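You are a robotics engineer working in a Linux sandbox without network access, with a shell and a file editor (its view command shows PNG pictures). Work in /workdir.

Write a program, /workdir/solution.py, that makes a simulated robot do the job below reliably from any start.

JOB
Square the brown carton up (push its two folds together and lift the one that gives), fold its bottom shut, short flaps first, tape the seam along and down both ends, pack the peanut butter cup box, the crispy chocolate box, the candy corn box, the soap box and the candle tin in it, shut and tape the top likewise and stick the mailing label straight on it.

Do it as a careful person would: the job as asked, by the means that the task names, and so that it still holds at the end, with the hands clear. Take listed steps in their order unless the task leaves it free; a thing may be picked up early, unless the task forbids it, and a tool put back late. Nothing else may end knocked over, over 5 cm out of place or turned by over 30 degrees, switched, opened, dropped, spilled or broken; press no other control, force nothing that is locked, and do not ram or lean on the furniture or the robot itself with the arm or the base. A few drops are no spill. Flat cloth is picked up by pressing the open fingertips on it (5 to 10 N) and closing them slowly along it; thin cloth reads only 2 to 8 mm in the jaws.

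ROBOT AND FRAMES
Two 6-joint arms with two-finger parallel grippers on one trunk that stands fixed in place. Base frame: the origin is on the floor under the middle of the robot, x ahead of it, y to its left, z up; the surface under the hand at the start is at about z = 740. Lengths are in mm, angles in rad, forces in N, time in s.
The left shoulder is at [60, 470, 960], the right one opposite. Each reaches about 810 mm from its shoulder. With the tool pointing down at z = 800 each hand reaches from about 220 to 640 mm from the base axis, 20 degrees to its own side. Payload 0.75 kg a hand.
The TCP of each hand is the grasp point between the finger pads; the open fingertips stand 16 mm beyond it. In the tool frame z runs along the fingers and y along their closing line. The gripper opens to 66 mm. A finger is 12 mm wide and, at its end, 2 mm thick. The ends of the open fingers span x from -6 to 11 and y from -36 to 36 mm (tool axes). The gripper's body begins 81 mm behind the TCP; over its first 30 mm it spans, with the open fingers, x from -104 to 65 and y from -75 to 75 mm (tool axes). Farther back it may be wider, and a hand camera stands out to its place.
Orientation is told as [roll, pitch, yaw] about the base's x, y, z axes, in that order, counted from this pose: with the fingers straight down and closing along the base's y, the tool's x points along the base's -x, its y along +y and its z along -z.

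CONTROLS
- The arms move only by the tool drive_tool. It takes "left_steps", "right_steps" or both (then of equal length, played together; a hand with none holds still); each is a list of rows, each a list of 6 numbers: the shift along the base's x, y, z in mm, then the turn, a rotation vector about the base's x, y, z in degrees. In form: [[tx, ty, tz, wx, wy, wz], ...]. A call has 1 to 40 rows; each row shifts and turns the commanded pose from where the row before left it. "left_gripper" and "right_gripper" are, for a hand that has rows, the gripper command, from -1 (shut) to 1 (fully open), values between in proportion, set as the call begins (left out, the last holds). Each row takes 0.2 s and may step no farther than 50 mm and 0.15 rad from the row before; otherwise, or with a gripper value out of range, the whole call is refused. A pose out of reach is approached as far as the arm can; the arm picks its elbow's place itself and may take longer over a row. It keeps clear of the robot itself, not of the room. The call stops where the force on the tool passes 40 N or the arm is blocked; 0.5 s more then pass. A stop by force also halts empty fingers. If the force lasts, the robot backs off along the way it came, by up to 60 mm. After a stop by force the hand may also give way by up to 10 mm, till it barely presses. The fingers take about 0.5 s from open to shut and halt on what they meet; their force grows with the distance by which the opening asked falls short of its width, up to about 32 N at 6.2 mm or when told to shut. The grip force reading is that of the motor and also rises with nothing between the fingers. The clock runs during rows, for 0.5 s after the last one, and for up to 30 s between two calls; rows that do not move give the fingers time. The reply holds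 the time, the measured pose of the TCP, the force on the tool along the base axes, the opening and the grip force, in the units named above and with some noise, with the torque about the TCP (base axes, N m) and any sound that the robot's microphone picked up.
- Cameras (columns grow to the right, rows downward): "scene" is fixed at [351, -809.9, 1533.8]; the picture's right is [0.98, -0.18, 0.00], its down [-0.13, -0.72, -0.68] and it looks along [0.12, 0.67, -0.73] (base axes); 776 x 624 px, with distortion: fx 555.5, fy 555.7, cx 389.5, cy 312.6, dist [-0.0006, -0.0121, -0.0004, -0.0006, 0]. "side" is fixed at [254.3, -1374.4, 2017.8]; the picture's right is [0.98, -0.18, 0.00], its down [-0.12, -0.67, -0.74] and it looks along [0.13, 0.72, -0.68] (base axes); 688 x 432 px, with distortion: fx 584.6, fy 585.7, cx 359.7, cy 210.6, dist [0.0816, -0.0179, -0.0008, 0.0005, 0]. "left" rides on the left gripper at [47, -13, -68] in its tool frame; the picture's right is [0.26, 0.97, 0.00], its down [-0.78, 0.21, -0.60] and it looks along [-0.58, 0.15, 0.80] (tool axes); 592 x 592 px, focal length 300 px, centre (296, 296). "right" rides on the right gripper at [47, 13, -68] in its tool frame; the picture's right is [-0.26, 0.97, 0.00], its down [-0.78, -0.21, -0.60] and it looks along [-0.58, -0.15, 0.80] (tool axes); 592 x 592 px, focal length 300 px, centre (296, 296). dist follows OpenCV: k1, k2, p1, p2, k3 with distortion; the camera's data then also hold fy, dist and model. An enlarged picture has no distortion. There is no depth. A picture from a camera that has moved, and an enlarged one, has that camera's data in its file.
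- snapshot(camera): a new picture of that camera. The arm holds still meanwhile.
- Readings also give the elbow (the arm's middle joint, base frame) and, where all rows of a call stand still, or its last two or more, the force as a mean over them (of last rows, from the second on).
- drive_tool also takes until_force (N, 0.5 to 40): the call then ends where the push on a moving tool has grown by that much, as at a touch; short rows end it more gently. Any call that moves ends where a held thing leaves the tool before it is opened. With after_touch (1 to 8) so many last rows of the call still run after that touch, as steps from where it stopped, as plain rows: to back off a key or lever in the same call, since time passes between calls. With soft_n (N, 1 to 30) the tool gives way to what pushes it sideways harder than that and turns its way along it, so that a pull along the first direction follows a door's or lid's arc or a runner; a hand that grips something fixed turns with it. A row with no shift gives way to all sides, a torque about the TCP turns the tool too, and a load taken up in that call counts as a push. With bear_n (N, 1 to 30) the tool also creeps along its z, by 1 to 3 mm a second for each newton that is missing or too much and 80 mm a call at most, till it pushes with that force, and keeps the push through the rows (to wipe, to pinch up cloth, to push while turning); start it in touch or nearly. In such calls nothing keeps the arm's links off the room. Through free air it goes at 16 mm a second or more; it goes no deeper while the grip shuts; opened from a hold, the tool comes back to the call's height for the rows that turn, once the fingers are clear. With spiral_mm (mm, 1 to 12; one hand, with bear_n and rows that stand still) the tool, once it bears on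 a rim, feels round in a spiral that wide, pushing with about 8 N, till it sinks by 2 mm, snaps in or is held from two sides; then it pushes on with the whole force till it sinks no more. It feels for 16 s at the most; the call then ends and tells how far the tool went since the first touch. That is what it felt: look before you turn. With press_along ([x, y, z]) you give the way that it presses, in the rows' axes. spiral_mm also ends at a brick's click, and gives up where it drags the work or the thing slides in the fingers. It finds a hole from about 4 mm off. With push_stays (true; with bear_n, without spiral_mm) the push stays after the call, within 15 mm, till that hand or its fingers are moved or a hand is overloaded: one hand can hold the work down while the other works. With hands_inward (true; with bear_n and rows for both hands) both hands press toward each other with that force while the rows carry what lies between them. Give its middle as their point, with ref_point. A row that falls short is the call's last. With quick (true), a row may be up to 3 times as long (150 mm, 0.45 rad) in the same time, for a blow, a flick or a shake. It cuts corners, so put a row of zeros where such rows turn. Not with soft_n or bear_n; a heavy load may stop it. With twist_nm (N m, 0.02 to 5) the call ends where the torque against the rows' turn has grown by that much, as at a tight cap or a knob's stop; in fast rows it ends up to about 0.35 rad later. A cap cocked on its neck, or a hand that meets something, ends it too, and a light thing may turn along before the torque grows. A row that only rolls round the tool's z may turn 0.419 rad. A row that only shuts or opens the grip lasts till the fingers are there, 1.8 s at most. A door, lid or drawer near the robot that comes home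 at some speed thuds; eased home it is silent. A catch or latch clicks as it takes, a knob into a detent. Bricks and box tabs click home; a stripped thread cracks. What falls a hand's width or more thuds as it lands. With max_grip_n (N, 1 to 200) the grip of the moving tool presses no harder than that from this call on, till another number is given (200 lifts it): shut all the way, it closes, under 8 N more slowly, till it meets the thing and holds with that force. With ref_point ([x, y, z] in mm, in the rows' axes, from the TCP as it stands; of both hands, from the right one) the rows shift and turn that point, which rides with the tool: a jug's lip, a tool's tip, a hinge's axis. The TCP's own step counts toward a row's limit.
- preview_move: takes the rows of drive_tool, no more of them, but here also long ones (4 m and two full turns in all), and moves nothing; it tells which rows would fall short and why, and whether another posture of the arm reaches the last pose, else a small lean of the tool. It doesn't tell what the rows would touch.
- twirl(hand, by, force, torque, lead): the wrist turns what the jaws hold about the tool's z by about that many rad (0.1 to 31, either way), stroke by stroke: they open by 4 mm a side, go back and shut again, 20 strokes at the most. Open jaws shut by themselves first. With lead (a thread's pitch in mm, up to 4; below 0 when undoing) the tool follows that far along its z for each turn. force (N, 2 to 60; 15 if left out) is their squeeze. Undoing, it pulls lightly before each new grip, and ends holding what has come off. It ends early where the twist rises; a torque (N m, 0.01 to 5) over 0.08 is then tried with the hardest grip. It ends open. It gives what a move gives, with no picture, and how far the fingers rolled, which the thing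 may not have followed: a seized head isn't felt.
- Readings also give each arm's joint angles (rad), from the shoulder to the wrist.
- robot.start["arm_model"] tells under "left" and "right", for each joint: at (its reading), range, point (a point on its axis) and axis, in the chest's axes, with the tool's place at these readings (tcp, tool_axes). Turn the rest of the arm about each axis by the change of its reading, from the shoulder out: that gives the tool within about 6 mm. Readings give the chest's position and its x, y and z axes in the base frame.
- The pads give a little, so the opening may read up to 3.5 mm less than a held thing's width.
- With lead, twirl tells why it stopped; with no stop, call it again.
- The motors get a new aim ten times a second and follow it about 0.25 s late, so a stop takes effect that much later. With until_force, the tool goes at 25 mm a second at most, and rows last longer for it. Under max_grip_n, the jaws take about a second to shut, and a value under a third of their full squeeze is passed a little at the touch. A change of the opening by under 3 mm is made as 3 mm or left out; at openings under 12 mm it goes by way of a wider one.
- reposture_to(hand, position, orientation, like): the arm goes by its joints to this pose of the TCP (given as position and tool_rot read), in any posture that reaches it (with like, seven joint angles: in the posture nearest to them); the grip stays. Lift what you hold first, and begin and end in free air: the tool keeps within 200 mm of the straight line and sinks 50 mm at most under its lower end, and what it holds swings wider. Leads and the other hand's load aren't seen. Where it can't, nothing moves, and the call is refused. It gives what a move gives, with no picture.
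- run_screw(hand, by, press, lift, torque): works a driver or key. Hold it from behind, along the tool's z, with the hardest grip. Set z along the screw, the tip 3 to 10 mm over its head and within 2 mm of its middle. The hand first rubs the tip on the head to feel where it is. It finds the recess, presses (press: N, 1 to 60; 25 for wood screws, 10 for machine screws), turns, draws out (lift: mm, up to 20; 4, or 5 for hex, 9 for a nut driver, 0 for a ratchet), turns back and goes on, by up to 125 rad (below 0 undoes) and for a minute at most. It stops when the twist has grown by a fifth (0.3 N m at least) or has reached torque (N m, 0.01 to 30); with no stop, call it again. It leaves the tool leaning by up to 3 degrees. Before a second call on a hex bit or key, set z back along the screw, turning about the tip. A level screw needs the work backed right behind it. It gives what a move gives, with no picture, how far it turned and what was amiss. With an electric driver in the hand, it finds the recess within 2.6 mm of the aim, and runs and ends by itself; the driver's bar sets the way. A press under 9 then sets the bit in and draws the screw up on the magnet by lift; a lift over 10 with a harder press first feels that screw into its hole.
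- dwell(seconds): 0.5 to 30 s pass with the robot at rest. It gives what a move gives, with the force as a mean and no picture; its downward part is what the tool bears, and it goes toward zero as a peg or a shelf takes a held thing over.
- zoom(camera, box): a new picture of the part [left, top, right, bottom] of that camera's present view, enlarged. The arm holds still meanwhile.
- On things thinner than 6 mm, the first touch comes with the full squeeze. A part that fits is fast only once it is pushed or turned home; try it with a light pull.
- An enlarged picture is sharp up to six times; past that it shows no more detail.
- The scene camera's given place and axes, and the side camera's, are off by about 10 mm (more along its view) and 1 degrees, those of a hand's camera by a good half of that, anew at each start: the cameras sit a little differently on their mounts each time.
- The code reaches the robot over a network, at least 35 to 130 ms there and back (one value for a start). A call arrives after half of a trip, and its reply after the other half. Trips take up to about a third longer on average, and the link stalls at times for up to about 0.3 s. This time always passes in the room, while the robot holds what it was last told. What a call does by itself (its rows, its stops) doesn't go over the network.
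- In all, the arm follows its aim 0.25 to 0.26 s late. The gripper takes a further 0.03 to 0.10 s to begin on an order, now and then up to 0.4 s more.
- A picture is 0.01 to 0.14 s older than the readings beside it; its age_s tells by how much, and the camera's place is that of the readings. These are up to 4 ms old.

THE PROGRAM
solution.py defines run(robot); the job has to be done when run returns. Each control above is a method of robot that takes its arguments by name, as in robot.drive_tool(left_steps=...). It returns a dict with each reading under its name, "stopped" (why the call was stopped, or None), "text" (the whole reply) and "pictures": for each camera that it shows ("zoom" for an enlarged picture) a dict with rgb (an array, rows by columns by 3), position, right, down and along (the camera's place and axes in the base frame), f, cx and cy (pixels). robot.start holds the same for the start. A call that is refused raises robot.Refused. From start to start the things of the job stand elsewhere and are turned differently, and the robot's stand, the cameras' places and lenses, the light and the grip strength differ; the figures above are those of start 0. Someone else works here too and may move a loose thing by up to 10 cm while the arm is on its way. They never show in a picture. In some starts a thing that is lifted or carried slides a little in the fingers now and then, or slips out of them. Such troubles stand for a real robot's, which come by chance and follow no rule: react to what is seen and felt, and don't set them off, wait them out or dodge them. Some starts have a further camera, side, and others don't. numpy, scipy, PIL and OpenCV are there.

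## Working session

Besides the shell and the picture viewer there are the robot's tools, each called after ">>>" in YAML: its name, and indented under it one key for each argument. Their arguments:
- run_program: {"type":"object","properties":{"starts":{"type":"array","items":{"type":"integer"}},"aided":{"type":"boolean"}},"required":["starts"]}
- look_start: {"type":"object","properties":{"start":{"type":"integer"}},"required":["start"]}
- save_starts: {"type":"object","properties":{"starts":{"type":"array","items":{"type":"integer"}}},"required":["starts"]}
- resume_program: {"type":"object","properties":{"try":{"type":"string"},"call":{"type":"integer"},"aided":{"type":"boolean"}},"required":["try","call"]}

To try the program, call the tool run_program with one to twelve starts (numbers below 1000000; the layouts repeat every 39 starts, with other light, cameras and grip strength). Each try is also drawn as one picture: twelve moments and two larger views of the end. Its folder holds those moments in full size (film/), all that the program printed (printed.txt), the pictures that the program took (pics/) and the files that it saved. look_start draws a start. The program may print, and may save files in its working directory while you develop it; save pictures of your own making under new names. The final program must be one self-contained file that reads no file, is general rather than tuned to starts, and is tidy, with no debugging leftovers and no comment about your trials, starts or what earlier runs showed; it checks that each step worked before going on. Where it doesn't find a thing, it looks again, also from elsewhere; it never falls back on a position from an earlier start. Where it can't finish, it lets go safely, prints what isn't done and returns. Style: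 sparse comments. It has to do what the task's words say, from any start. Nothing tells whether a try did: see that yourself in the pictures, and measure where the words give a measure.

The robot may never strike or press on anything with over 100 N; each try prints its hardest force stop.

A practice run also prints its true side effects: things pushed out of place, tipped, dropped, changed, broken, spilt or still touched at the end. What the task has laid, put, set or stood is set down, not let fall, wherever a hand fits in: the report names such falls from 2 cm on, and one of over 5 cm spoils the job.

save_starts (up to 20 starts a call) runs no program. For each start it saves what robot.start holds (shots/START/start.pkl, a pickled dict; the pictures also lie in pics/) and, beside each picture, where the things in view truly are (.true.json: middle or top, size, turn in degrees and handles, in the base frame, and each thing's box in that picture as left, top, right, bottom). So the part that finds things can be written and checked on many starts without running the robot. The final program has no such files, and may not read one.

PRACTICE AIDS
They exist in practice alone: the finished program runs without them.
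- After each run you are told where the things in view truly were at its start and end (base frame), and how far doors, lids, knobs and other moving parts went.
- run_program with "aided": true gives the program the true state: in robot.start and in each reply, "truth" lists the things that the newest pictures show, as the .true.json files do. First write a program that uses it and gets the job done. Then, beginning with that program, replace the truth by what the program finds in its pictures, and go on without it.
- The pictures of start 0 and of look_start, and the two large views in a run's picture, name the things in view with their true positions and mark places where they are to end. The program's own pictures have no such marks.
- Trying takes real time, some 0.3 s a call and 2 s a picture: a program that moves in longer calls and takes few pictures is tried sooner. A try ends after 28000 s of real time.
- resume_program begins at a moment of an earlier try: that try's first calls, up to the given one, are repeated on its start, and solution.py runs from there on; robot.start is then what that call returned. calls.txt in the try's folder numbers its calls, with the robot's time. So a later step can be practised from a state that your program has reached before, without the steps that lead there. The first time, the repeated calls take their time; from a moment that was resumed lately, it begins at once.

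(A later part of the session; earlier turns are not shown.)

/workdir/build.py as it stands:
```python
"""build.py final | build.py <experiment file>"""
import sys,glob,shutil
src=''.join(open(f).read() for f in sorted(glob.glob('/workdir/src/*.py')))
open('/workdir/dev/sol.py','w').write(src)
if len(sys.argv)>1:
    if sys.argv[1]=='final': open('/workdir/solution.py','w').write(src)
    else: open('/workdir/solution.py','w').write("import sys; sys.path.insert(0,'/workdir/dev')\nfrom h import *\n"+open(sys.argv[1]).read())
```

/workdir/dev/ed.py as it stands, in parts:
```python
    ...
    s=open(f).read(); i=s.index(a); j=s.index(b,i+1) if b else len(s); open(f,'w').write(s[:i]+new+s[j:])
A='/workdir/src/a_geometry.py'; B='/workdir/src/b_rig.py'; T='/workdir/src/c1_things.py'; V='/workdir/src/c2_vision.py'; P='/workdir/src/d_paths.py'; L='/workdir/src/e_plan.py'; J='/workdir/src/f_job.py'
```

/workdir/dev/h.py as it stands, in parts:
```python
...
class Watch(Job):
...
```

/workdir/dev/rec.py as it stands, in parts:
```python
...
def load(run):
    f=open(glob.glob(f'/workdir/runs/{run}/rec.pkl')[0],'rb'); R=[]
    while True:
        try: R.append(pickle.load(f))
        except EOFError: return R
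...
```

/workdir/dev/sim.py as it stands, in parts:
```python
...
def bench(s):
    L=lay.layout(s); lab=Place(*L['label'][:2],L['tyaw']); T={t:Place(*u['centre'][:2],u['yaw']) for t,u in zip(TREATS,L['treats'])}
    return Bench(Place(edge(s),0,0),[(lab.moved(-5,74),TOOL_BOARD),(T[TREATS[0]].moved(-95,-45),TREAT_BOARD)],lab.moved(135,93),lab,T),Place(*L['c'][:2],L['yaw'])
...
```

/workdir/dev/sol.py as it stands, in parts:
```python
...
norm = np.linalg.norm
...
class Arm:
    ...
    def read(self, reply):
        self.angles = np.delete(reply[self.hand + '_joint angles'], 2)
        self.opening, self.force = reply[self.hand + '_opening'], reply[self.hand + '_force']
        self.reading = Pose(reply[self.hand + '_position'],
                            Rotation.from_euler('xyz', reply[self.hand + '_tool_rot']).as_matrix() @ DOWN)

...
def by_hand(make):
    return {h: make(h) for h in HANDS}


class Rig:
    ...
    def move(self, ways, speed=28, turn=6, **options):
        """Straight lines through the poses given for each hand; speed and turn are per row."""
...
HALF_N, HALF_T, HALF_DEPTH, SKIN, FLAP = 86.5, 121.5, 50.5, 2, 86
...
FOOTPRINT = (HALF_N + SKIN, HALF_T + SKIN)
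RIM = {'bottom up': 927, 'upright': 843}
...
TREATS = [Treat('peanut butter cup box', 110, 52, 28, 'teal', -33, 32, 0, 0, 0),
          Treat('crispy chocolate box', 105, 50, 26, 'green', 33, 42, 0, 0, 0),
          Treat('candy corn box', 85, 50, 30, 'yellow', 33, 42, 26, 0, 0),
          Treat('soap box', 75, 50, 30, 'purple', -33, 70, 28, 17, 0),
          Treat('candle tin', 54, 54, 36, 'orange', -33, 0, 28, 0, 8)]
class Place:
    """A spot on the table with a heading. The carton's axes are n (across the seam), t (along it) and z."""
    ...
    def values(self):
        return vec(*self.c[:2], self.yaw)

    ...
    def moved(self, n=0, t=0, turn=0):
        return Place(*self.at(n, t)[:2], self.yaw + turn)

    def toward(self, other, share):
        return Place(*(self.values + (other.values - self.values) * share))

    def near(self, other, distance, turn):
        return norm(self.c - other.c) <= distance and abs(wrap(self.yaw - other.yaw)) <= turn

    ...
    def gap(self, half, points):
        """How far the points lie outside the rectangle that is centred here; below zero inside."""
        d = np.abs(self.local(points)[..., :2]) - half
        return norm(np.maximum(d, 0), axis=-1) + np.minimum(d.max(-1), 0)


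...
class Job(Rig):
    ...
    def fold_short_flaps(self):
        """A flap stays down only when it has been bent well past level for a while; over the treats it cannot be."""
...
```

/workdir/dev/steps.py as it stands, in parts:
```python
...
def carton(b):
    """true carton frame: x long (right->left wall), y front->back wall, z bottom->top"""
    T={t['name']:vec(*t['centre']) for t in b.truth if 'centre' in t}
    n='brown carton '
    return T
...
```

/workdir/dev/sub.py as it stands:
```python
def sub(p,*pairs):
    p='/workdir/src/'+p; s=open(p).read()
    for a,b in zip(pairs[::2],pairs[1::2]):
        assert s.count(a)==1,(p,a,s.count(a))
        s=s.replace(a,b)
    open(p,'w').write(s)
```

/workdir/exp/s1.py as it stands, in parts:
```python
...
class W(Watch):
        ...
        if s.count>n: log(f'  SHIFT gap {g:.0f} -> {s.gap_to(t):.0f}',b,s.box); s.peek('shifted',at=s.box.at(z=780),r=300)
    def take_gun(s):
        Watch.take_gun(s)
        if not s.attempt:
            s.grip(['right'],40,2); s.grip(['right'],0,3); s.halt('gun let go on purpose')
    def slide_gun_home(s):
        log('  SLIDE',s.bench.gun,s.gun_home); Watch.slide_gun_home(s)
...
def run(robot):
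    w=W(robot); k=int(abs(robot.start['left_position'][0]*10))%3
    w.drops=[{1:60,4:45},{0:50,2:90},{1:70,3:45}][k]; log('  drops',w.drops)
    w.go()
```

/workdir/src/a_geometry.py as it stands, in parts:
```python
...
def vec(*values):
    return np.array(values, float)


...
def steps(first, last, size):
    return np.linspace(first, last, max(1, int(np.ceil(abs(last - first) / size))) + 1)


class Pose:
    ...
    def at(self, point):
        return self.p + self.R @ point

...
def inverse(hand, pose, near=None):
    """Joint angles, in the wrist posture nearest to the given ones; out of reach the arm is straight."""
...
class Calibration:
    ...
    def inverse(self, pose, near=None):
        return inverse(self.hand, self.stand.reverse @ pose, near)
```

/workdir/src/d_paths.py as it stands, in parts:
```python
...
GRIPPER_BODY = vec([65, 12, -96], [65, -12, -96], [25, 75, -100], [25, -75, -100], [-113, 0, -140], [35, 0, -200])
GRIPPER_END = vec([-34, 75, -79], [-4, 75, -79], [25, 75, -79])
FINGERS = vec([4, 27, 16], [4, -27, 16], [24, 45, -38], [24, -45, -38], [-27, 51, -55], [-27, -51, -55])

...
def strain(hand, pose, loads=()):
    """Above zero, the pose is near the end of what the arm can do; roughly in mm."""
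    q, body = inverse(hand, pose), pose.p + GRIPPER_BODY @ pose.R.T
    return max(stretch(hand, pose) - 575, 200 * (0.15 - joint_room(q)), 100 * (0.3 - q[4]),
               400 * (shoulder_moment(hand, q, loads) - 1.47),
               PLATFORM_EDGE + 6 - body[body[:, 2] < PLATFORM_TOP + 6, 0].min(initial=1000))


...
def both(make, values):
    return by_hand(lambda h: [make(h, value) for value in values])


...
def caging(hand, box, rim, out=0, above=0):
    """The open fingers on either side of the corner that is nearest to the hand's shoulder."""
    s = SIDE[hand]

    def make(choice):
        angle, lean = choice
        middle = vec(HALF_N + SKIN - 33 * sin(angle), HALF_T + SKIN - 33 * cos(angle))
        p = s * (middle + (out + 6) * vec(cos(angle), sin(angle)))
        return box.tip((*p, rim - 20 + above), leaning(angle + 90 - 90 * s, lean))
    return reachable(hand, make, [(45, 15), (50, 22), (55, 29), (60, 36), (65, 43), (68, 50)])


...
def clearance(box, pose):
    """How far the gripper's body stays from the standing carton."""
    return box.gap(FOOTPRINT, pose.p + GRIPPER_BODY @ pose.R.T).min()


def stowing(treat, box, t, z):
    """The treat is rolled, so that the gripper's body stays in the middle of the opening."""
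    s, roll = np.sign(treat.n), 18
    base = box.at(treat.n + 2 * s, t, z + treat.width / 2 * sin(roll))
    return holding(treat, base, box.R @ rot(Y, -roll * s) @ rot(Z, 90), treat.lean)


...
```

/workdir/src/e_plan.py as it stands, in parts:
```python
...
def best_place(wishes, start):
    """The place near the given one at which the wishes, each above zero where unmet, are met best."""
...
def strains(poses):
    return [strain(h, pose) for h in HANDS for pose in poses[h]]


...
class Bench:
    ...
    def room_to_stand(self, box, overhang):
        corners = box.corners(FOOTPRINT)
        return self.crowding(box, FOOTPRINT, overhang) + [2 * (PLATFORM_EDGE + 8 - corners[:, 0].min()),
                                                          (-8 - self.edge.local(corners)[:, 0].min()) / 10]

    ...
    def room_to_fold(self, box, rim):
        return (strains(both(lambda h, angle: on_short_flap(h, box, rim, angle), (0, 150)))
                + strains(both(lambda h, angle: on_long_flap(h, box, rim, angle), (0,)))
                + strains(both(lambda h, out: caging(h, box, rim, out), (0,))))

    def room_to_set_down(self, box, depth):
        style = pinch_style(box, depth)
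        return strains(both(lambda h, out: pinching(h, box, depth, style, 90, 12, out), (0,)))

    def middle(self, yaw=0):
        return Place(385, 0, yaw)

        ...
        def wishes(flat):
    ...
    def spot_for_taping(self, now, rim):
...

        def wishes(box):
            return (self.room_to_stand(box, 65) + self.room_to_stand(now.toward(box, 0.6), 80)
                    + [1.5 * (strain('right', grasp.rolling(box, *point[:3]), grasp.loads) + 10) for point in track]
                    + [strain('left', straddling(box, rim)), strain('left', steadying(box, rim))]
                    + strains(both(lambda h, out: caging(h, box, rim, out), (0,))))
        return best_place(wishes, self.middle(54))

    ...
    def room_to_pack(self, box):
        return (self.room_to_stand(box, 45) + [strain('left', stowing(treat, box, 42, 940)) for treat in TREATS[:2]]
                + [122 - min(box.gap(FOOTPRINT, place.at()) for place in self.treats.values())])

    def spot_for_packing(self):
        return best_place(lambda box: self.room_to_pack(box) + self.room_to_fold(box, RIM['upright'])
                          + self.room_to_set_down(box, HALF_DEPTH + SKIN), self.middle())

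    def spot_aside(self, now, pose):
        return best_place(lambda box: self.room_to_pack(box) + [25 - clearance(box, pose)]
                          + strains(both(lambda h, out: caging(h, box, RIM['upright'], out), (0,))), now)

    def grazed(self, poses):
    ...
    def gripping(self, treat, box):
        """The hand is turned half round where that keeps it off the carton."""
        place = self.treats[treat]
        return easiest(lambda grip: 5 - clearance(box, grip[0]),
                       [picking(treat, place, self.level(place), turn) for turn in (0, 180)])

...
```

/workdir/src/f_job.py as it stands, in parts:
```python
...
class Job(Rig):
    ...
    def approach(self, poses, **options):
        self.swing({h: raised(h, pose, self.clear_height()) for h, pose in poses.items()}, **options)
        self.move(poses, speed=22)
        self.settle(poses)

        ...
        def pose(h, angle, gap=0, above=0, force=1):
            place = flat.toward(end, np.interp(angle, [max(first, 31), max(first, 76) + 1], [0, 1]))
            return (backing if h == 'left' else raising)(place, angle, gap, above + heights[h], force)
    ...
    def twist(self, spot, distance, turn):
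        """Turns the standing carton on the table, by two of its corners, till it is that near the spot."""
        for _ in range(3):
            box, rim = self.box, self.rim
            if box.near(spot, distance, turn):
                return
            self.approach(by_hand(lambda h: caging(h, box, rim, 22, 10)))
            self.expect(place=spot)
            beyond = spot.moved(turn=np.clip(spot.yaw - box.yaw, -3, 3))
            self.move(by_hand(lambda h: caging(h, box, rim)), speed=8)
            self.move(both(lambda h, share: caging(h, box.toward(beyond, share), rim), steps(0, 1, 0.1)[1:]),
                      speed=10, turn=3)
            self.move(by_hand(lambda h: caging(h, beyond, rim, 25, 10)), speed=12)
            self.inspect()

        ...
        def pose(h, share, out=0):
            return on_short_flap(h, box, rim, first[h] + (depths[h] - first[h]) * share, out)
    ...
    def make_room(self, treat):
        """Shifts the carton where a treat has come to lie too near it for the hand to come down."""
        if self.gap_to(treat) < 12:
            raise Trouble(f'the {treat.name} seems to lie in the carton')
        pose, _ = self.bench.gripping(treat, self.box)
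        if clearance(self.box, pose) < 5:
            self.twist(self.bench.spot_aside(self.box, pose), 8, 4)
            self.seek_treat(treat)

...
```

View /workdir/v/a.png

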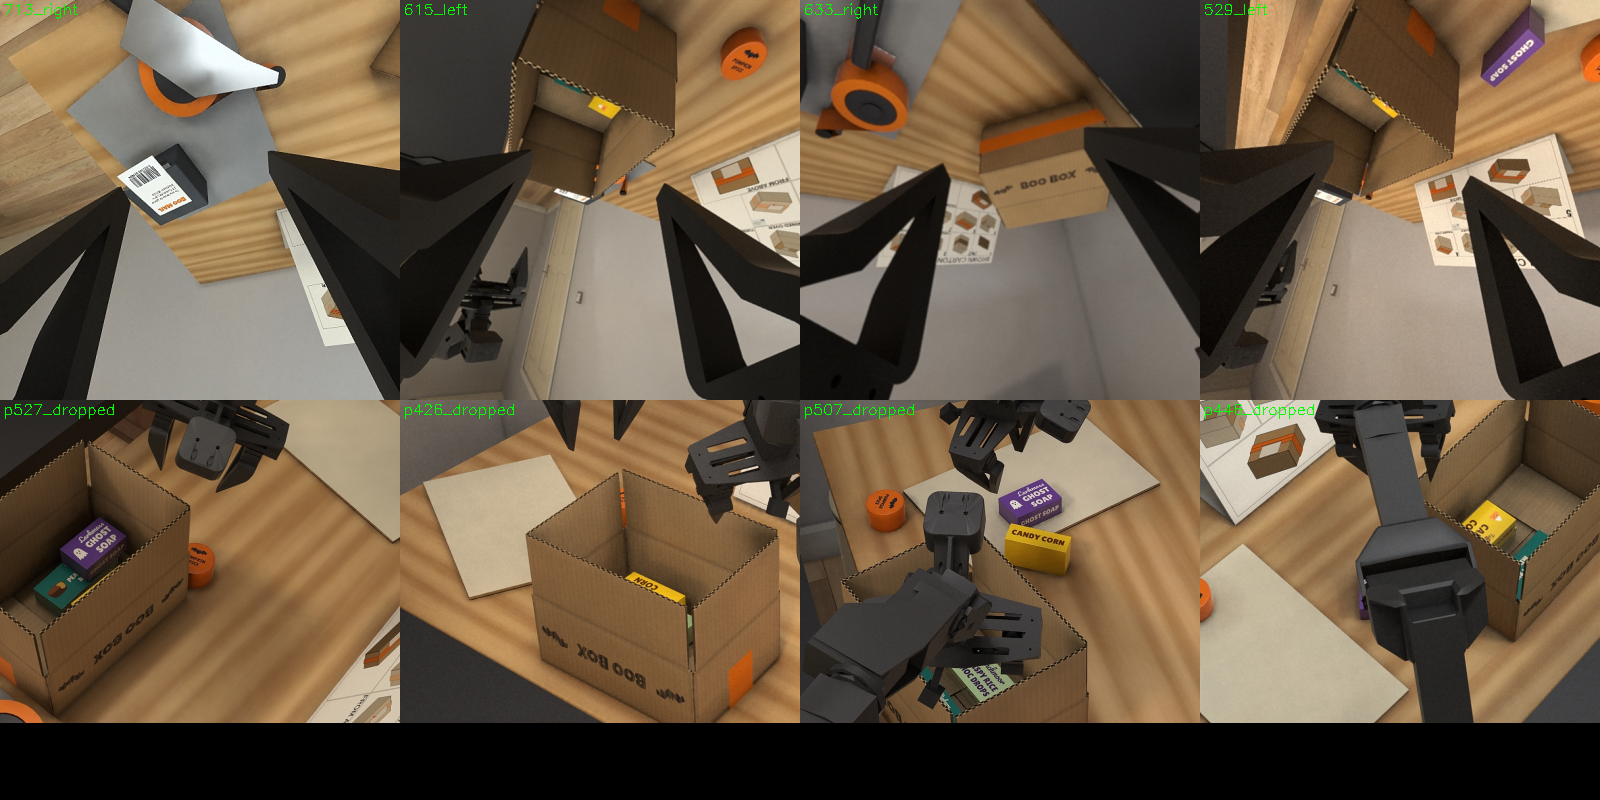

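```bash
cd /workdir && cat > dev/t50.py <<'EOF'
import sys,glob,pickle,os; sys.path.insert(0,'/workdir/dev')
from sol import *
np.set_printoptions(precision=0, suppress=True, linewidth=220)
for d in sorted(sum([glob.glob(f'/workdir/runs/{r}_*') for r in sys.argv[1:]],[])):
    R=[]
    with open(d+'/rec.pkl','rb') as f:
        while True:
            try: R.append(pickle.load(f))
            except EOFError: break
    last=-9; o=[]
    for r in R:
        if r['where'].endswith('/twist') and ('make_room' in r['where'] or 'fold_short' in r['where']):
            if r['n']>last+3 or r['n']==last:
                last=r['n']; b=Place(*r['box']); lean=np.degrees(np.arccos(-r['GR'][2,2]))
                o.append(f"{r['n']}{r['h'][0]} z{r['goal'][2]:.0f} lean{lean:.0f} e{(b.R.T@(r['tip']-r['goal']))[:2]} F{norm(r['force']):.0f}")
    if o: print(os.path.basename(d),' | '.join(o[:4]))
EOF
./py dev/t50.py 138 139; grep -n "def caging" -A12 src/d_paths.py | head -3
```

```text
138_start134 343l z823 lean15 e[25. 22.] F14 | 343r z823 lean15 e[-4. -3.] F26
138_start146 308l z823 lean15 e[21. 21.] F16 | 308r z823 lean15 e[-6. -2.] F24 | 320l z823 lean15 e[27.  8.] F20 | 320r z823 lean15 e[  2. -12.] F25
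138_start155 332l z823 lean15 e[22. 23.] F13 | 332r z823 lean15 e[-4. -4.] F25 | 510l z823 lean15 e[24. 14.] F19 | 510r z823 lean15 e[-10.  -3.] F28
138_start195 431l z823 lean15 e[27. 24.] F13 | 431r z823 lean15 e[-4. -3.] F26 | 599l z823 lean15 e[27. 11.] F24 | 599r z823 lean15 e[  4. -17.] F31
138_start201 417l z823 lean15 e[22. 27.] F14 | 417r z823 lean15 e[-7. -3.] F23
138_start202 327l z823 lean15 e[23. 24.] F14 | 327r z823 lean15 e[-5. -4.] F24 | 340l z823 lean15 e[30. 17.] F19 | 340r z823 lean15 e[ 0. -8.] F27
138_start205 327l z823 lean15 e[24. 26.] F14 | 327r z823 lean15 e[-3.  1.] F32 | 439l z823 lean43 e[ 8. 12.] F5 | 439r z823 lean15 e[-1. -1.] F10
138_start232 472l z823 lean15 e[24. 25.] F13 | 472r z823 lean15 e[-5. -3.] F25 | 654l z823 lean15 e[25. 11.] F21 | 654r z823 lean15 e[  1. -11.] F29
138_start236 469l z823 lean15 e[23. 22.] F13 | 469r z823 lean15 e[-3. -2.] F26
139_start146 397l z823 lean15 e[22. 23.] F15 | 397r z823 lean15 e[-4. -4.] F25 | 408l z823 lean15 e[30. 11.] F22 | 408r z823 lean15 e[  2. -11.] F27
139_start192 557l z823 lean15 e[23. 27.] F14 | 557r z823 lean15 e[-6. -1.] F24 | 568l z823 lean15 e[24. 18.] F16 | 568r z823 lean15 e[-8. -1.] F32
139_start232 348l z823 lean15 e[23. 24.] F16 | 348r z823 lean15 e[-5. -3.] F25 | 564l z823 lean15 e[31. 17.] F18 | 564r z823 lean15 e[-3. -5.] F31
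139_start236 538l z823 lean15 e[23. 20.] F12 | 538r z823 lean15 e[-4. -3.] F26 | 581l z823 lean15 e[22.  5.] F27 | 581r z823 lean15 e[  1. -22.] F27
157:def caging(hand, box, rim, out=0, above=0):
158-    """The open fingers on either side of the corner that is nearest to the hand's shoulder."""
159-    s = SIDE[hand]
```

```bash
cd /workdir && cat > dev/_e.py <<'EOF'
from sub import sub
sub('d_paths.py','''def caging(hand, box, rim, out=0, above=0):
    """The open fingers on either side of the corner that is nearest to the hand's shoulder."""
''','''def caging(hand, box, rim, out=0, above=0, low=False):
    """The open fingers on either side of the corner nearest to the shoulder; a low hand passes under raised flaps."""
''','''(60, 36), (65, 43), (68, 50)])''','''(60, 36), (65, 43), (68, 50)][4 * low:])''',
'''FINGERS = vec(''','''GRIPPER_OUTLINE = vec(*[(x, side * y, -100) for side in (1, -1)
                        for x, y in ((65, 25), (25, 75), (-34, 75), (-70, 45), (-113, 25))])
FINGERS = vec(''',
'''    return box.gap(FOOTPRINT, pose.p + GRIPPER_BODY @ pose.R.T).min()''','''    return box.gap(FOOTPRINT, pose.p + GRIPPER_OUTLINE @ pose.R.T).min()''')
sub('e_plan.py','''        return (self.room_to_stand(box, 45) + [strain('left', stowing(treat, box, 42, 940)) for treat in TREATS[:2]]
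                + [122 - min(box.gap(FOOTPRINT, place.at()) for place in self.treats.values())])
''','''        return self.room_to_stand(box, 45) + [strain('left', stowing(treat, box, 42, 940)) for treat in TREATS[:2]]
''','''        return best_place(lambda box: self.room_to_pack(box) + self.room_to_fold(box, RIM['upright'])
                          + self.room_to_set_down(box, HALF_DEPTH + SKIN), self.middle())
''','''        def wishes(box):
            return (self.room_to_pack(box) + self.room_to_fold(box, RIM['upright'])
                    + self.room_to_set_down(box, HALF_DEPTH + SKIN)
                    + [122 - min(box.gap(FOOTPRINT, place.at()) for place in self.treats.values())])
        return best_place(wishes, self.middle())
''','''        return best_place(lambda box: self.room_to_pack(box) + [25 - clearance(box, pose)]
                          + strains(both(lambda h, out: caging(h, box, RIM['upright'], out), (0,))), now)
''','''        def wishes(box):
            return (self.room_to_pack(box) + [25 - clearance(box, pose), 3 * (330 - box.c[0])]
                    + strains(both(lambda h, out: caging(h, box, RIM['upright'], out, low=True), (0, 25))))
        return best_place(wishes, now)
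''','''lambda grip: 5 - clearance''','''lambda grip: 7 - clearance''')
sub('f_job.py','''        for _ in range(3):
            box, rim = self.box, self.rim
            if box.near(spot, distance, turn):
                return
            self.approach(by_hand(lambda h: caging(h, box, rim, 22, 10)))
''','''        cage = functools.partial(caging, rim=self.rim, low=min(self.carton.angles.values()) < 30)
        for _ in range(3):
            box = self.box
            if box.near(spot, distance, turn):
                return
            self.approach(by_hand(lambda h: cage(h, box, out=22, above=10)))
''','''            self.move(by_hand(lambda h: caging(h, box, rim)), speed=8)
            self.move(both(lambda h, share: caging(h, box.toward(beyond, share), rim), steps(0, 1, 0.1)[1:]),
                      speed=10, turn=3)
            self.move(by_hand(lambda h: caging(h, beyond, rim, 25, 10)), speed=12)
''','''            self.move(by_hand(lambda h: cage(h, box)), speed=8)
            self.move(both(lambda h, share: cage(h, box.toward(beyond, share)), steps(0, 1, 0.1)[1:]), speed=10, turn=3)
            self.move(by_hand(lambda h: cage(h, beyond, out=25, above=10)), speed=12)
''','''clearance(self.box, pose) < 5:
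            self.twist(self.bench.spot_aside(self.box, pose), 8, 4)''','''clearance(self.box, pose) < 7:
            self.twist(self.bench.spot_aside(self.box, pose), 10, 6)''')
EOF
./py dev/_e.py && python3 build.py && grep -n "def vec" -A3 src/a_geometry.py && (./py dev/t49.py $(seq 0 19) > /tmp/a1 2>&1 & ./py dev/t49.py $(seq 20 38) > /tmp/a2 2>&1; wait); cat /tmp/a1 /tmp/a2 | tail -30
cat > dev/t47.py <<'EOF'
import sys; sys.path.insert(0,'/workdir/dev')
from sim import *
Place.__repr__=lambda s: f'({s.c[0]:.0f}, {s.c[1]:.0f}, {s.yaw:.0f})'
for n in map(int,sys.argv[1:]):
    B,flat=bench(n); home=B.spot_for_packing(); o=f'{n} {home}'
    t=TREATS[1]
    for a,b,y in ((20,170,0),(85,175,-40),(130,150,-60),(90,205,90),(200,100,120)):
        B.treats[t]=home.moved(a,b,y); pose,lean=B.gripping(t,home); c=clearance(home,pose)
        s=B.spot_aside(home,pose) if c<7 else home; p2,l2=B.gripping(t,s)
        o+=f' | c{c:.0f}'+(f' {s} c{clearance(s,p2):.0f} st{max(B.room_to_pack(s)):.0f} {max(strains(both(lambda h,o:caging(h,s,843,o,low=True),(0,25)))):.0f}' if c<7 else '')+f' q6 {inverse("left",p2)[5]:.1f} l{l2}'
    print(o)
EOF
./py dev/t47.py 0 6 12 20 36 37
```

```text
28:def vec(*values):
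29-    return np.array(values, float)
30-
31-
20 upright peanut b (462, 267, -91) [ 7. 63.]
20 upright crispy c (369, 269, -89) [10. 66.]
0 (367, 16, 2) | c-28 (330, -34, 8) c15 st12 -8 q6 0.7 l0 | c-13 (338, -22, 17) c26 st3 -21 q6 -0.0 l0 | c-4 (349, -13, 15) c25 st1 -17 q6 -0.4 l0 | c20 q6 2.2 l0 | c20 q6 -0.5 l17
6 (381, 28, 2) | c-29 (342, -17, 0) c17 st12 -0 q6 0.7 l0 | c-13 (343, -5, -0) c14 st4 -3 q6 -0.1 l0 | c-4 (350, 12, 0) c25 st3 -9 q6 -0.4 l0 | c20 q6 2.1 l0 | c20 q6 -0.6 l17
12 (370, 18, 2) | c-29 (330, -29, 4) c16 st11 -3 q6 0.7 l0 | c-13 (330, -1, 16) c9 st-2 -14 q6 -0.0 l0 | c-4 (332, 10, 11) c25 st-3 -6 q6 -0.4 l0 | c20 q6 2.2 l0 | c20 q6 -0.5 l17
20 (369, 17, 2) | c-28 (330, -33, 8) c16 st11 -8 q6 0.7 l0 | c-13 (338, -22, 17) c27 st2 -20 q6 -0.0 l0 | c-4 (350, -12, 15) c25 st1 -17 q6 -0.4 l0 | c21 q6 2.2 l0 | c20 q6 -0.5 l17
36 (382, 31, 0) | c-28 (367, 20, -0) c-18 st21 -12 q6 0.7 l0 | c-13 (372, 23, -0) c-5 st15 -11 q6 -0.2 l13 | c-4 (343, 45, 11) c25 st0 -1 q6 -0.5 l0 | c20 q6 2.1 l0 | c16 q6 -0.7 l21
37 (370, 18, 2) | c-29 (330, -33, 8) c16 st11 -8 q6 0.7 l0 | c-13 (330, -3, 15) c11 st-2 -13 q6 -0.0 l0 | c-4 (332, 12, 11) c25 st-3 -5 q6 -0.4 l0 | c20 q6 2.2 l0 | c20 q6 -0.5 l17
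```

```bash
cd /workdir && python3 - <<'EOF'
s=open('/workdir/exp/s1.py').read()
a=s.index('    def take_gun'); b=s.index('    def slide_gun_home')
s=s[:a]+'''    def fold_short_flaps(s):
        if not s.attempt and s.carton.shape=='bottom up':
            home=s.spot; s.twist(home.moved(35,25,12),8,4); log('  MOVED',home,s.box); s.twist(home,12,5); log('  BACK',s.box)
        Watch.fold_short_flaps(s)
'''+s[b:]
s=s.replace("[{1:60,4:45},{0:50,2:90},{1:70,3:45}]","[{1:55,4:45},{0:50,2:75},{0:65,1:45}]")
open('/workdir/exp/s1.py','w').write(s)
EOF
python3 build.py exp/s1.py
```

```text
(no output)
```

>>> run_program:
  starts: [192,232,160,176,137,202]

```text
start 192: the program ran to its end; ended at 738 s after 300 calls; force stops 0; side effects: none; picture: runs/140_start192/film.png
truly, at the start (base frame, mm): brown carton middle [389.0, 225.0, 742.0], turned -90.0 degrees; peanut butter cup box middle [385.0, 532.0, 760.0], turned 166.0 degrees; brown carton inside top [344.0, 225.0, 828.0], turned -90.0 degrees; crispy chocolate box middle [407.0, 622.0, 759.0], turned 168.0 degrees; candy corn box middle [516.0, 500.0, 761.0], turned 163.0 degrees; soap box middle [534.0, 591.0, 761.0], turned 166.0 degrees; candle tin middle [615.0, 532.0, 764.0], turned 76.0 degrees; mailing label middle [414.0, -319.0, 821.0], turned -90.0 degrees; brown carton back bottom flap middle [295.0, 55.0, 752.0], turned to 0.0 degrees (shut 90.0, open 0.0); brown carton right bottom flap middle [299.0, 20.0, 745.0], turned to -0.0 degrees (shut 90.0, open 0.0); brown carton back wall middle [389.0, 55.0, 752.0], turned to 178.0 degrees (shut 90.0, open 0.0); brown carton right wall middle [389.0, 20.0, 745.0], turned to 2.0 degrees (shut 90.0, open 0.0); brown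 carton back top flap middle [483.0, 55.0, 752.0], turned to 0.0 degrees (shut 90.0, open 0.0); brown carton right top flap middle [479.0, 20.0, 745.0], turned to -0.0 degrees (shut 90.0, open 0.0); brown carton front bottom flap middle [295.0, 225.0, 742.0], turned to 0.0 degrees (shut 90.0, open 0.0); brown carton left bottom flap middle [299.0, 260.0, 749.0], turned to 0.0 degrees (shut 90.0, open 0.0)
truly, at the end (base frame, mm): brown carton middle [320.0, 30.0, 876.0], turned -75.0 degrees; peanut butter cup box middle [385.0, 532.0, 760.0], turned 166.0 degrees; brown carton inside top [404.0, 53.0, 921.0], turned -75.0 degrees; crispy chocolate box middle [407.0, 622.0, 759.0], turned 168.0 degrees; candy corn box middle [516.0, 500.0, 761.0], turned 163.0 degrees; soap box middle [534.0, 591.0, 761.0], turned 166.0 degrees; candle tin middle [615.0, 532.0, 764.0], turned 76.0 degrees; mailing label middle [414.0, -319.0, 821.0], turned -90.0 degrees; brown carton left bottom flap middle [375.0, 152.0, 966.0], turned to -1.1 degrees (shut 90.0, open 0.0); brown carton right bottom flap middle [439.0, -85.0, 966.0], turned to -1.0 degrees (shut 90.0, open 0.0); brown carton front bottom flap middle [321.0, 30.0, 970.0], turned to 0.8 degrees (shut 90.0, open 0.0); brown carton left wall middle [375.0, 151.0, 876.0], turned to 76.5 degrees (shut 90.0, open 0.0); brown carton back bottom flap middle [493.0, 36.0, 970.0], turned to 1.4 degrees (shut 90.0, open 0.0); brown carton right wall middle [439.0, -84.0, 876.0], turned to 76.5 degrees (shut 90.0, open 0.0); brown carton back wall middle [494.0, 37.0, 876.0], turned to 103.5 degrees (shut 90.0, open 0.0); brown carton left top flap middle [375.0, 151.0, 787.0], turned to 0.0 degrees (shut 90.0, open 0.0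)
truly, parts that move: brown carton back bottom flap turns from 90 (shut) to 0 (open) degrees: 0 at the start, 0 to 1.5 on the way, 1.4 at the end; brown carton right bottom flap turns from 90 (shut) to 0 (open) degrees: -0 at the start, -3.6 to 0.9 on the way, -1 at the end; brown carton back wall turns from 90 (shut) to 0 (open) degrees: 178 at the start, 45 to 178 on the way, 103.5 at the end; brown carton right wall turns from 90 (shut) to 0 (open) degrees: 2 at the start, 2 to 135 on the way, 76.5 at the end; brown carton back top flap turns from 90 (shut) to 0 (open) degrees: 0 at the start, 0 to 0 on the way, 0 at the end; brown carton right top flap turns from 90 (shut) to 0 (open) degrees: -0 at the start, -0 to -0 on the way, 0 at the end; brown carton front bottom flap turns from 90 (shut) to 0 (open) degrees: 0 at the start, 0 to 0.8 on the way, 0.8 at the end; brown carton left bottom flap turns from 90 (shut) to 0 (open) degrees: 0 at the start, -4.3 to 0.4 on the way, -1.1 at the end
Trying to square the carton up: stopped in row 11 (right hand): the arm was blocked; the commanded pose is now the measured one
Trying to fold the bottom's short flaps: the carton is not to be seen

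start 232: the program ran to its end; ended at 634 s after 252 calls; force stops 0; side effects: none; picture: runs/140_start232/film.png
truly, at the start (base frame, mm): brown carton middle [389.0, 125.0, 742.0], turned -90.0 degrees; peanut butter cup box middle [607.0, 482.0, 760.0], turned -5.0 degrees; brown carton inside top [344.0, 125.0, 828.0], turned -90.0 degrees; crispy chocolate box middle [600.0, 390.0, 759.0], turned -3.0 degrees; candy corn box middle [473.0, 493.0, 761.0], turned -8.0 degrees; soap box middle [470.0, 400.0, 761.0], turned -5.0 degrees; candle tin middle [380.0, 446.0, 764.0], turned -95.0 degrees; mailing label middle [414.0, -419.0, 821.0], turned -90.0 degrees; brown carton back wall middle [389.0, -45.0, 752.0], turned to 178.0 degrees (shut 90.0, open 0.0); brown carton back bottom flap middle [295.0, -45.0, 752.0], turned to 0.0 degrees (shut 90.0, open 0.0); brown carton right bottom flap middle [299.0, -80.0, 745.0], turned to -0.0 degrees (shut 90.0, open 0.0); brown carton back top flap middle [483.0, -45.0, 752.0], turned to 0.0 degrees (shut 90.0, open 0.0); brown carton front bottom flap middle [295.0, 125.0, 742.0], turned to 0.0 degrees (shut 90.0, open 0.0); brown carton right top flap middle [479.0, -80.0, 745.0], turned to -0.0 degrees (shut 90.0, open 0.0); brown carton left wall middle [389.0, 160.0, 749.0], turned to 2.0 degrees (shut 90.0, open 0.0); brown carton left bottom flap middle [299.0, 160.0, 749.0], turned to 0.0 degrees (shut 90.0, open 0.0)
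truly, at the end (base frame, mm): brown carton middle [328.0, -4.0, 876.0], turned -75.0 degrees; peanut butter cup box middle [607.0, 482.0, 760.0], turned -5.0 degrees; brown carton inside top [411.0, 19.0, 921.0], turned -75.0 degrees; crispy chocolate box middle [600.0, 390.0, 759.0], turned -3.0 degrees; candy corn box middle [473.0, 493.0, 761.0], turned -8.0 degrees; soap box middle [470.0, 400.0, 761.0], turned -5.0 degrees; candle tin middle [380.0, 446.0, 764.0], turned -95.0 degrees; mailing label middle [414.0, -419.0, 821.0], turned -90.0 degrees; brown carton left bottom flap middle [383.0, 117.0, 966.0], turned to -0.4 degrees (shut 90.0, open 0.0); brown carton right bottom flap middle [445.0, -119.0, 966.0], turned to -0.1 degrees (shut 90.0, open 0.0); brown carton front bottom flap middle [328.0, -4.0, 970.0], turned to 0.2 degrees (shut 90.0, open 0.0); brown carton back bottom flap middle [500.0, 2.0, 970.0], turned to 0.9 degrees (shut 90.0, open 0.0); brown carton left wall middle [383.0, 117.0, 876.0], turned to 76.6 degrees (shut 90.0, open 0.0); brown carton right wall middle [445.0, -119.0, 876.0], turned to 76.6 degrees (shut 90.0, open 0.0); brown carton back wall middle [501.0, 2.0, 876.0], turned to 103.4 degrees (shut 90.0, open 0.0); brown carton left top flap middle [383.0, 117.0, 787.0], turned to 0.0 degrees (shut 90.0, open 0.0)
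truly, parts that move: brown carton back wall turns from 90 (shut) to 0 (open) degrees: 178 at the start, 45 to 178 on the way, 103.4 at the end; brown carton back bottom flap turns from 90 (shut) to 0 (open) degrees: 0 at the start, 0 to 0.9 on the way, 0.9 at the end; brown carton right bottom flap turns from 90 (shut) to 0 (open) degrees: -0 at the start, -0.1 to 0.4 on the way, -0.1 at the end; brown carton back top flap turns from 90 (shut) to 0 (open) degrees: 0 at the start, 0 to 0 on the way, 0 at the end; brown carton front bottom flap turns from 90 (shut) to 0 (open) degrees: 0 at the start, 0 to 0.2 on the way, 0.2 at the end; brown carton right top flap turns from 90 (shut) to 0 (open) degrees: -0 at the start, -0 to -0 on the way, -0 at the end; brown carton left wall turns from 90 (shut) to 0 (open) degrees: 2 at the start, 2 to 135 on the way, 76.6 at the end; brown carton left bottom flap turns from 90 (shut) to 0 (open) degrees: 0 at the start, -0.7 to 0.4 on the way, -0.4 at the end
Trying to fold the bottom's short flaps: the carton is not to be seen

start 160: the program ran to its end; ended at 591 s after 233 calls; force stops 0; side effects: none; picture: runs/140_start160/film.png
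truly, at the start (base frame, mm): brown carton middle [389.0, 125.0, 742.0], turned -90.0 degrees; peanut butter cup box middle [398.0, 327.0, 760.0], turned 178.0 degrees; brown carton inside top [344.0, 125.0, 828.0], turned -90.0 degrees; crispy chocolate box middle [400.0, 420.0, 759.0], turned -180.0 degrees; candy corn box middle [533.0, 323.0, 761.0], turned 175.0 degrees; soap box middle [530.0, 416.0, 761.0], turned 178.0 degrees; candle tin middle [622.0, 375.0, 764.0], turned 88.0 degrees; mailing label middle [414.0, -419.0, 821.0], turned -90.0 degrees; brown carton back bottom flap middle [295.0, -45.0, 752.0], turned to 0.0 degrees (shut 90.0, open 0.0); brown carton right bottom flap middle [299.0, -80.0, 745.0], turned to -0.0 degrees (shut 90.0, open 0.0); brown carton front bottom flap middle [295.0, 125.0, 742.0], turned to 0.0 degrees (shut 90.0, open 0.0); brown carton back wall middle [389.0, -45.0, 752.0], turned to 178.0 degrees (shut 90.0, open 0.0); brown carton left bottom flap middle [299.0, 160.0, 749.0], turned to 0.0 degrees (shut 90.0, open 0.0); brown carton right wall middle [389.0, -80.0, 745.0], turned to 2.0 degrees (shut 90.0, open 0.0); brown carton left wall middle [389.0, 160.0, 749.0], turned to 2.0 degrees (shut 90.0, open 0.0); brown carton back top flap middle [483.0, -45.0, 752.0], turned to 0.0 degrees (shut 90.0, open 0.0)
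truly, at the end (base frame, mm): brown carton middle [331.0, 3.0, 876.0], turned -73.0 degrees; peanut butter cup box middle [416.0, 325.0, 760.0], turned 158.0 degrees; brown carton inside top [414.0, 28.0, 921.0], turned -73.0 degrees; crispy chocolate box middle [400.0, 420.0, 759.0], turned -180.0 degrees; candy corn box middle [533.0, 323.0, 761.0], turned 175.0 degrees; soap box middle [530.0, 416.0, 761.0], turned 178.0 degrees; candle tin middle [622.0, 375.0, 764.0], turned 88.0 degrees; mailing label middle [414.0, -419.0, 821.0], turned -90.0 degrees; brown carton right bottom flap middle [451.0, -106.0, 966.0], turned to -0.7 degrees (shut 90.0, open 0.0); brown carton left bottom flap middle [383.0, 129.0, 966.0], turned to -0.2 degrees (shut 90.0, open 0.0); brown carton front bottom flap middle [331.0, 3.0, 970.0], turned to 0.1 degrees (shut 90.0, open 0.0); brown carton back bottom flap middle [503.0, 20.0, 970.0], turned to 0.7 degrees (shut 90.0, open 0.0); brown carton right wall middle [452.0, -105.0, 876.0], turned to 78.9 degrees (shut 90.0, open 0.0); brown carton left wall middle [383.0, 129.0, 876.0], turned to 78.9 degrees (shut 90.0, open 0.0); brown carton back wall middle [503.0, 21.0, 876.0], turned to 101.1 degrees (shut 90.0, open 0.0); brown carton right top flap middle [451.0, -105.0, 787.0], turned to -0.0 degrees (shut 90.0, open 0.0)
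truly, parts that move: brown carton back bottom flap turns from 90 (shut) to 0 (open) degrees: 0 at the start, 0 to 0.7 on the way, 0.7 at the end; brown carton right bottom flap turns from 90 (shut) to 0 (open) degrees: -0 at the start, -0.7 to 0.7 on the way, -0.7 at the end; brown carton front bottom flap turns from 90 (shut) to 0 (open) degrees: 0 at the start, 0 to 0.2 on the way, 0.1 at the end; brown carton back wall turns from 90 (shut) to 0 (open) degrees: 178 at the start, 45 to 178 on the way, 101.1 at the end; brown carton left bottom flap turns from 90 (shut) to 0 (open) degrees: 0 at the start, -1.3 to 0 on the way, -0.2 at the end; brown carton right wall turns from 90 (shut) to 0 (open) degrees: 2 at the start, 2 to 135 on the way, 78.9 at the end; brown carton left wall turns from 90 (shut) to 0 (open) degrees: 2 at the start, 2 to 135 on the way, 78.9 at the end; brown carton back top flap turns from 90 (shut) to 0 (open) degrees: 0 at the start, 0 to 0 on the way, 0 at the end
Trying to fold the bottom's short flaps: the carton is not to be seen

start 176: the program ran to its end; ended at 576 s after 215 calls; force stops 0; side effects: none; picture: runs/140_start176/film.png
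truly, at the start (base frame, mm): brown carton middle [473.0, 14.0, 742.0], turned -93.0 degrees; peanut butter cup box middle [462.0, 267.0, 760.0], turned -91.0 degrees; brown carton inside top [429.0, 16.0, 828.0], turned -93.0 degrees; crispy chocolate box middle [369.0, 269.0, 759.0], turned -89.0 degrees; candy corn box middle [464.0, 402.0, 761.0], turned -94.0 degrees; soap box middle [371.0, 399.0, 761.0], turned -91.0 degrees; candle tin middle [411.0, 491.0, 764.0], turned 179.0 degrees; mailing label middle [452.0, -552.0, 821.0], turned -95.0 degrees; brown carton front bottom flap middle [380.0, 19.0, 742.0], turned to 0.0 degrees (shut 90.0, open 0.0); brown carton back bottom flap middle [370.0, -150.0, 752.0], turned to 0.0 degrees (shut 90.0, open 0.0); brown carton left bottom flap middle [385.0, 54.0, 749.0], turned to 0.0 degrees (shut 90.0, open 0.0); brown carton back wall middle [463.0, -156.0, 752.0], turned to 178.0 degrees (shut 90.0, open 0.0); brown carton left wall middle [475.0, 49.0, 749.0], turned to 2.0 degrees (shut 90.0, open 0.0); brown carton front top flap middle [567.0, 8.0, 742.0], turned to 0.0 degrees (shut 90.0, open 0.0); brown carton back top flap middle [557.0, -161.0, 752.0], turned to 0.0 degrees (shut 90.0, open 0.0); brown carton left top flap middle [565.0, 44.0, 749.0], turned to 0.0 degrees (shut 90.0, open 0.0)
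truly, at the end (base frame, mm): brown carton middle [334.0, 16.0, 876.0], turned -74.0 degrees; peanut butter cup box middle [462.0, 267.0, 760.0], turned -91.0 degrees; brown carton inside top [417.0, 40.0, 921.0], turned -74.0 degrees; crispy chocolate box middle [369.0, 269.0, 759.0], turned -89.0 degrees; candy corn box middle [464.0, 402.0, 761.0], turned -94.0 degrees; soap box middle [371.0, 399.0, 761.0], turned -91.0 degrees; candle tin middle [411.0, 491.0, 764.0], turned 179.0 degrees; mailing label middle [452.0, -552.0, 821.0], turned -95.0 degrees; brown carton right bottom flap middle [453.0, -91.0, 966.0], turned to -0.1 degrees (shut 90.0, open 0.0); brown carton left bottom flap middle [387.0, 143.0, 966.0], turned to 0.4 degrees (shut 90.0, open 0.0); brown carton front bottom flap middle [334.0, 16.0, 970.0], turned to 0.4 degrees (shut 90.0, open 0.0); brown carton back bottom flap middle [506.0, 36.0, 970.0], turned to 0.5 degrees (shut 90.0, open 0.0); brown carton right wall middle [453.0, -91.0, 876.0], turned to 80.5 degrees (shut 90.0, open 0.0); brown carton left wall middle [387.0, 143.0, 876.0], turned to 80.5 degrees (shut 90.0, open 0.0); brown carton back wall middle [506.0, 36.0, 876.0], turned to 99.5 degrees (shut 90.0, open 0.0); brown carton right top flap middle [453.0, -91.0, 787.0], turned to -0.0 degrees (shut 90.0, open 0.0)
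truly, parts that move: brown carton front bottom flap turns from 90 (shut) to 0 (open) degrees: 0 at the start, 0 to 0.4 on the way, 0.4 at the end; brown carton back bottom flap turns from 90 (shut) to 0 (open) degrees: 0 at the start, 0 to 0.5 on the way, 0.5 at the end; brown carton left bottom flap turns from 90 (shut) to 0 (open) degrees: 0 at the start, 0 to 0.6 on the way, 0.4 at the end; brown carton back wall turns from 90 (shut) to 0 (open) degrees: 178 at the start, 45 to 178 on the way, 99.5 at the end; brown carton left wall turns from 90 (shut) to 0 (open) degrees: 2 at the start, 2 to 135 on the way, 80.5 at the end; brown carton front top flap turns from 90 (shut) to 0 (open) degrees: 0 at the start, 0 to 0.1 on the way, 0.1 at the end; brown carton back top flap turns from 90 (shut) to 0 (open) degrees: 0 at the start, 0 to 0 on the way, 0 at the end; brown carton left top flap turns from 90 (shut) to 0 (open) degrees: 0 at the start, 0 to 0 on the way, 0 at the end
Trying to fold the bottom's short flaps: the carton is not to be seen

start 137: the program ran to its end; ended at 641 s after 250 calls; force stops 0; side effects: none; picture: runs/140_start137/film.png
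truly, at the start (base frame, mm): brown carton middle [473.0, 14.0, 742.0], turned -93.0 degrees; peanut butter cup box middle [462.0, 267.0, 760.0], turned -91.0 degrees; brown carton inside top [429.0, 16.0, 828.0], turned -93.0 degrees; crispy chocolate box middle [369.0, 269.0, 759.0], turned -89.0 degrees; candy corn box middle [464.0, 402.0, 761.0], turned -94.0 degrees; soap box middle [371.0, 399.0, 761.0], turned -91.0 degrees; candle tin middle [411.0, 491.0, 764.0], turned 179.0 degrees; mailing label middle [452.0, -552.0, 821.0], turned -95.0 degrees; brown carton front bottom flap middle [380.0, 19.0, 742.0], turned to 0.0 degrees (shut 90.0, open 0.0); brown carton left bottom flap middle [385.0, 54.0, 749.0], turned to 0.0 degrees (shut 90.0, open 0.0); brown carton back bottom flap middle [370.0, -150.0, 752.0], turned to 0.0 degrees (shut 90.0, open 0.0); brown carton left wall middle [475.0, 49.0, 749.0], turned to 2.0 degrees (shut 90.0, open 0.0); brown carton back wall middle [463.0, -156.0, 752.0], turned to 178.0 degrees (shut 90.0, open 0.0); brown carton right wall middle [461.0, -191.0, 745.0], turned to 2.0 degrees (shut 90.0, open 0.0); brown carton front top flap middle [567.0, 8.0, 742.0], turned to 0.0 degrees (shut 90.0, open 0.0); brown carton left top flap middle [565.0, 44.0, 749.0], turned to 0.0 degrees (shut 90.0, open 0.0)
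truly, at the end (base frame, mm): brown carton middle [330.0, 4.0, 876.0], turned -74.0 degrees; peanut butter cup box middle [462.0, 267.0, 760.0], turned -91.0 degrees; brown carton inside top [413.0, 27.0, 921.0], turned -74.0 degrees; crispy chocolate box middle [369.0, 269.0, 759.0], turned -89.0 degrees; candy corn box middle [464.0, 402.0, 761.0], turned -94.0 degrees; soap box middle [371.0, 399.0, 761.0], turned -91.0 degrees; candle tin middle [411.0, 491.0, 764.0], turned 179.0 degrees; mailing label middle [452.0, -552.0, 821.0], turned -95.0 degrees; brown carton left bottom flap middle [384.0, 125.0, 966.0], turned to 0.7 degrees (shut 90.0, open 0.0); brown carton right bottom flap middle [449.0, -110.0, 966.0], turned to -0.6 degrees (shut 90.0, open 0.0); brown carton front bottom flap middle [330.0, 4.0, 970.0], turned to 0.2 degrees (shut 90.0, open 0.0); brown carton back bottom flap middle [502.0, 12.0, 970.0], turned to 1.4 degrees (shut 90.0, open 0.0); brown carton left wall middle [384.0, 125.0, 876.0], turned to 76.8 degrees (shut 90.0, open 0.0); brown carton right wall middle [449.0, -109.0, 876.0], turned to 76.8 degrees (shut 90.0, open 0.0); brown carton back wall middle [503.0, 12.0, 876.0], turned to 103.2 degrees (shut 90.0, open 0.0); brown carton left top flap middle [384.0, 125.0, 787.0], turned to 0.0 degrees (shut 90.0, open 0.0)
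truly, parts that move: brown carton front bottom flap turns from 90 (shut) to 0 (open) degrees: 0 at the start, 0 to 0.2 on the way, 0.2 at the end; brown carton left bottom flap turns from 90 (shut) to 0 (open) degrees: 0 at the start, -0.5 to 0.7 on the way, 0.7 at the end; brown carton back bottom flap turns from 90 (shut) to 0 (open) degrees: 0 at the start, 0 to 1.4 on the way, 1.4 at the end; brown carton left wall turns from 90 (shut) to 0 (open) degrees: 2 at the start, 2 to 135 on the way, 76.8 at the end; brown carton back wall turns from 90 (shut) to 0 (open) degrees: 178 at the start, 45 to 178 on the way, 103.2 at the end; brown carton right wall turns from 90 (shut) to 0 (open) degrees: 2 at the start, 2 to 135 on the way, 76.8 at the end; brown carton front top flap turns from 90 (shut) to 0 (open) degrees: 0 at the start, 0 to 0.1 on the way, 0.1 at the end; brown carton left top flap turns from 90 (shut) to 0 (open) degrees: 0 at the start, 0 to 0 on the way, 0 at the end
Trying to fold the bottom's short flaps: the carton is not to be seen

start 202: the program ran to its end; ended at 883 s after 299 calls; force stops 0; side effects: none; picture: runs/140_start202/film.png
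truly, at the start (base frame, mm): brown carton middle [409.0, 48.0, 742.0], turned -81.0 degrees; peanut butter cup box middle [497.0, 298.0, 760.0], turned -79.0 degrees; brown carton inside top [365.0, 41.0, 828.0], turned -81.0 degrees; crispy chocolate box middle [406.0, 281.0, 759.0], turned -77.0 degrees; candy corn box middle [472.0, 431.0, 761.0], turned -82.0 degrees; soap box middle [381.0, 408.0, 761.0], turned -79.0 degrees; candle tin middle [401.0, 507.0, 764.0], turned -169.0 degrees; mailing label middle [451.0, -493.0, 821.0], turned -86.0 degrees; brown carton front bottom flap middle [316.0, 34.0, 742.0], turned to 0.0 degrees (shut 90.0, open 0.0); brown carton left bottom flap middle [315.0, 69.0, 749.0], turned to 0.0 degrees (shut 90.0, open 0.0); brown carton left wall middle [404.0, 83.0, 749.0], turned to 2.0 degrees (shut 90.0, open 0.0); brown carton back bottom flap middle [343.0, -134.0, 752.0], turned to 0.0 degrees (shut 90.0, open 0.0); brown carton back wall middle [435.0, -120.0, 752.0], turned to 178.0 degrees (shut 90.0, open 0.0); treat board middle [435.0, 383.0, 743.0], turned -169.0 degrees; brown carton front top flap middle [502.0, 63.0, 742.0], turned to 0.0 degrees (shut 90.0, open 0.0); brown carton left top flap middle [493.0, 97.0, 749.0], turned to 0.0 degrees (shut 90.0, open 0.0)
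truly, at the end (base frame, mm): brown carton middle [310.0, -95.0, 876.0], turned -9.0 degrees; peanut butter cup box middle [497.0, 298.0, 760.0], turned -79.0 degrees; brown carton inside top [324.0, -9.0, 921.0], turned -9.0 degrees; crispy chocolate box middle [598.0, 305.0, 753.0], turned -67.0 degrees; candy corn box middle [472.0, 431.0, 761.0], turned -82.0 degrees; soap box middle [381.0, 408.0, 761.0], turned -79.0 degrees; candle tin middle [401.0, 507.0, 764.0], turned -169.0 degrees; mailing label middle [451.0, -493.0, 821.0], turned -86.0 degrees; brown carton back bottom flap middle [428.0, 33.0, 970.0], turned to -0.8 degrees (shut 90.0, open 0.0); brown carton front bottom flap middle [310.0, -95.0, 970.0], turned to -0.3 degrees (shut 90.0, open 0.0); brown carton right bottom flap middle [488.0, -51.0, 966.0], turned to 1.4 degrees (shut 90.0, open 0.0); brown carton back wall middle [427.0, 32.0, 876.0], turned to 124.4 degrees (shut 90.0, open 0.0); brown carton left bottom flap middle [250.0, -12.0, 966.0], turned to 1.2 degrees (shut 90.0, open 0.0); brown carton right wall middle [489.0, -52.0, 876.0], turned to 55.6 degrees (shut 90.0, open 0.0); brown carton left wall middle [249.0, -11.0, 876.0], turned to 55.6 degrees (shut 90.0, open 0.0); brown carton back top flap middle [428.0, 33.0, 783.0], turned to -0.5 degrees (shut 90.0, open 0.0)
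truly, parts that move: brown carton front bottom flap turns from 90 (shut) to 0 (open) degrees: 0 at the start, -7.7 to 0.1 on the way, -0.3 at the end; brown carton left bottom flap turns from 90 (shut) to 0 (open) degrees: 0 at the start, -0.1 to 10.1 on the way, 1.2 at the end; brown carton left wall turns from 90 (shut) to 0 (open) degrees: 2 at the start, 2 to 135 on the way, 55.6 at the end; brown carton back bottom flap turns from 90 (shut) to 0 (open) degrees: 0 at the start, -1.6 to 0 on the way, -0.8 at the end; brown carton back wall turns from 90 (shut) to 0 (open) degrees: 178 at the start, 45 to 178 on the way, 124.4 at the end; brown carton front top flap turns from 90 (shut) to 0 (open) degrees: 0 at the start, 0 to 1.1 on the way, 1.1 at the end; brown carton left top flap turns from 90 (shut) to 0 (open) degrees: 0 at the start, 0 to 0 on the way, 0 at the end; brown carton back top flap turns from 90 (shut) to 0 (open) degrees: 0 at the start, -0.6 to 0 on the way, -0.5 at the end
Trying to fold the bottom's short flaps: the carton is not to be seen
```

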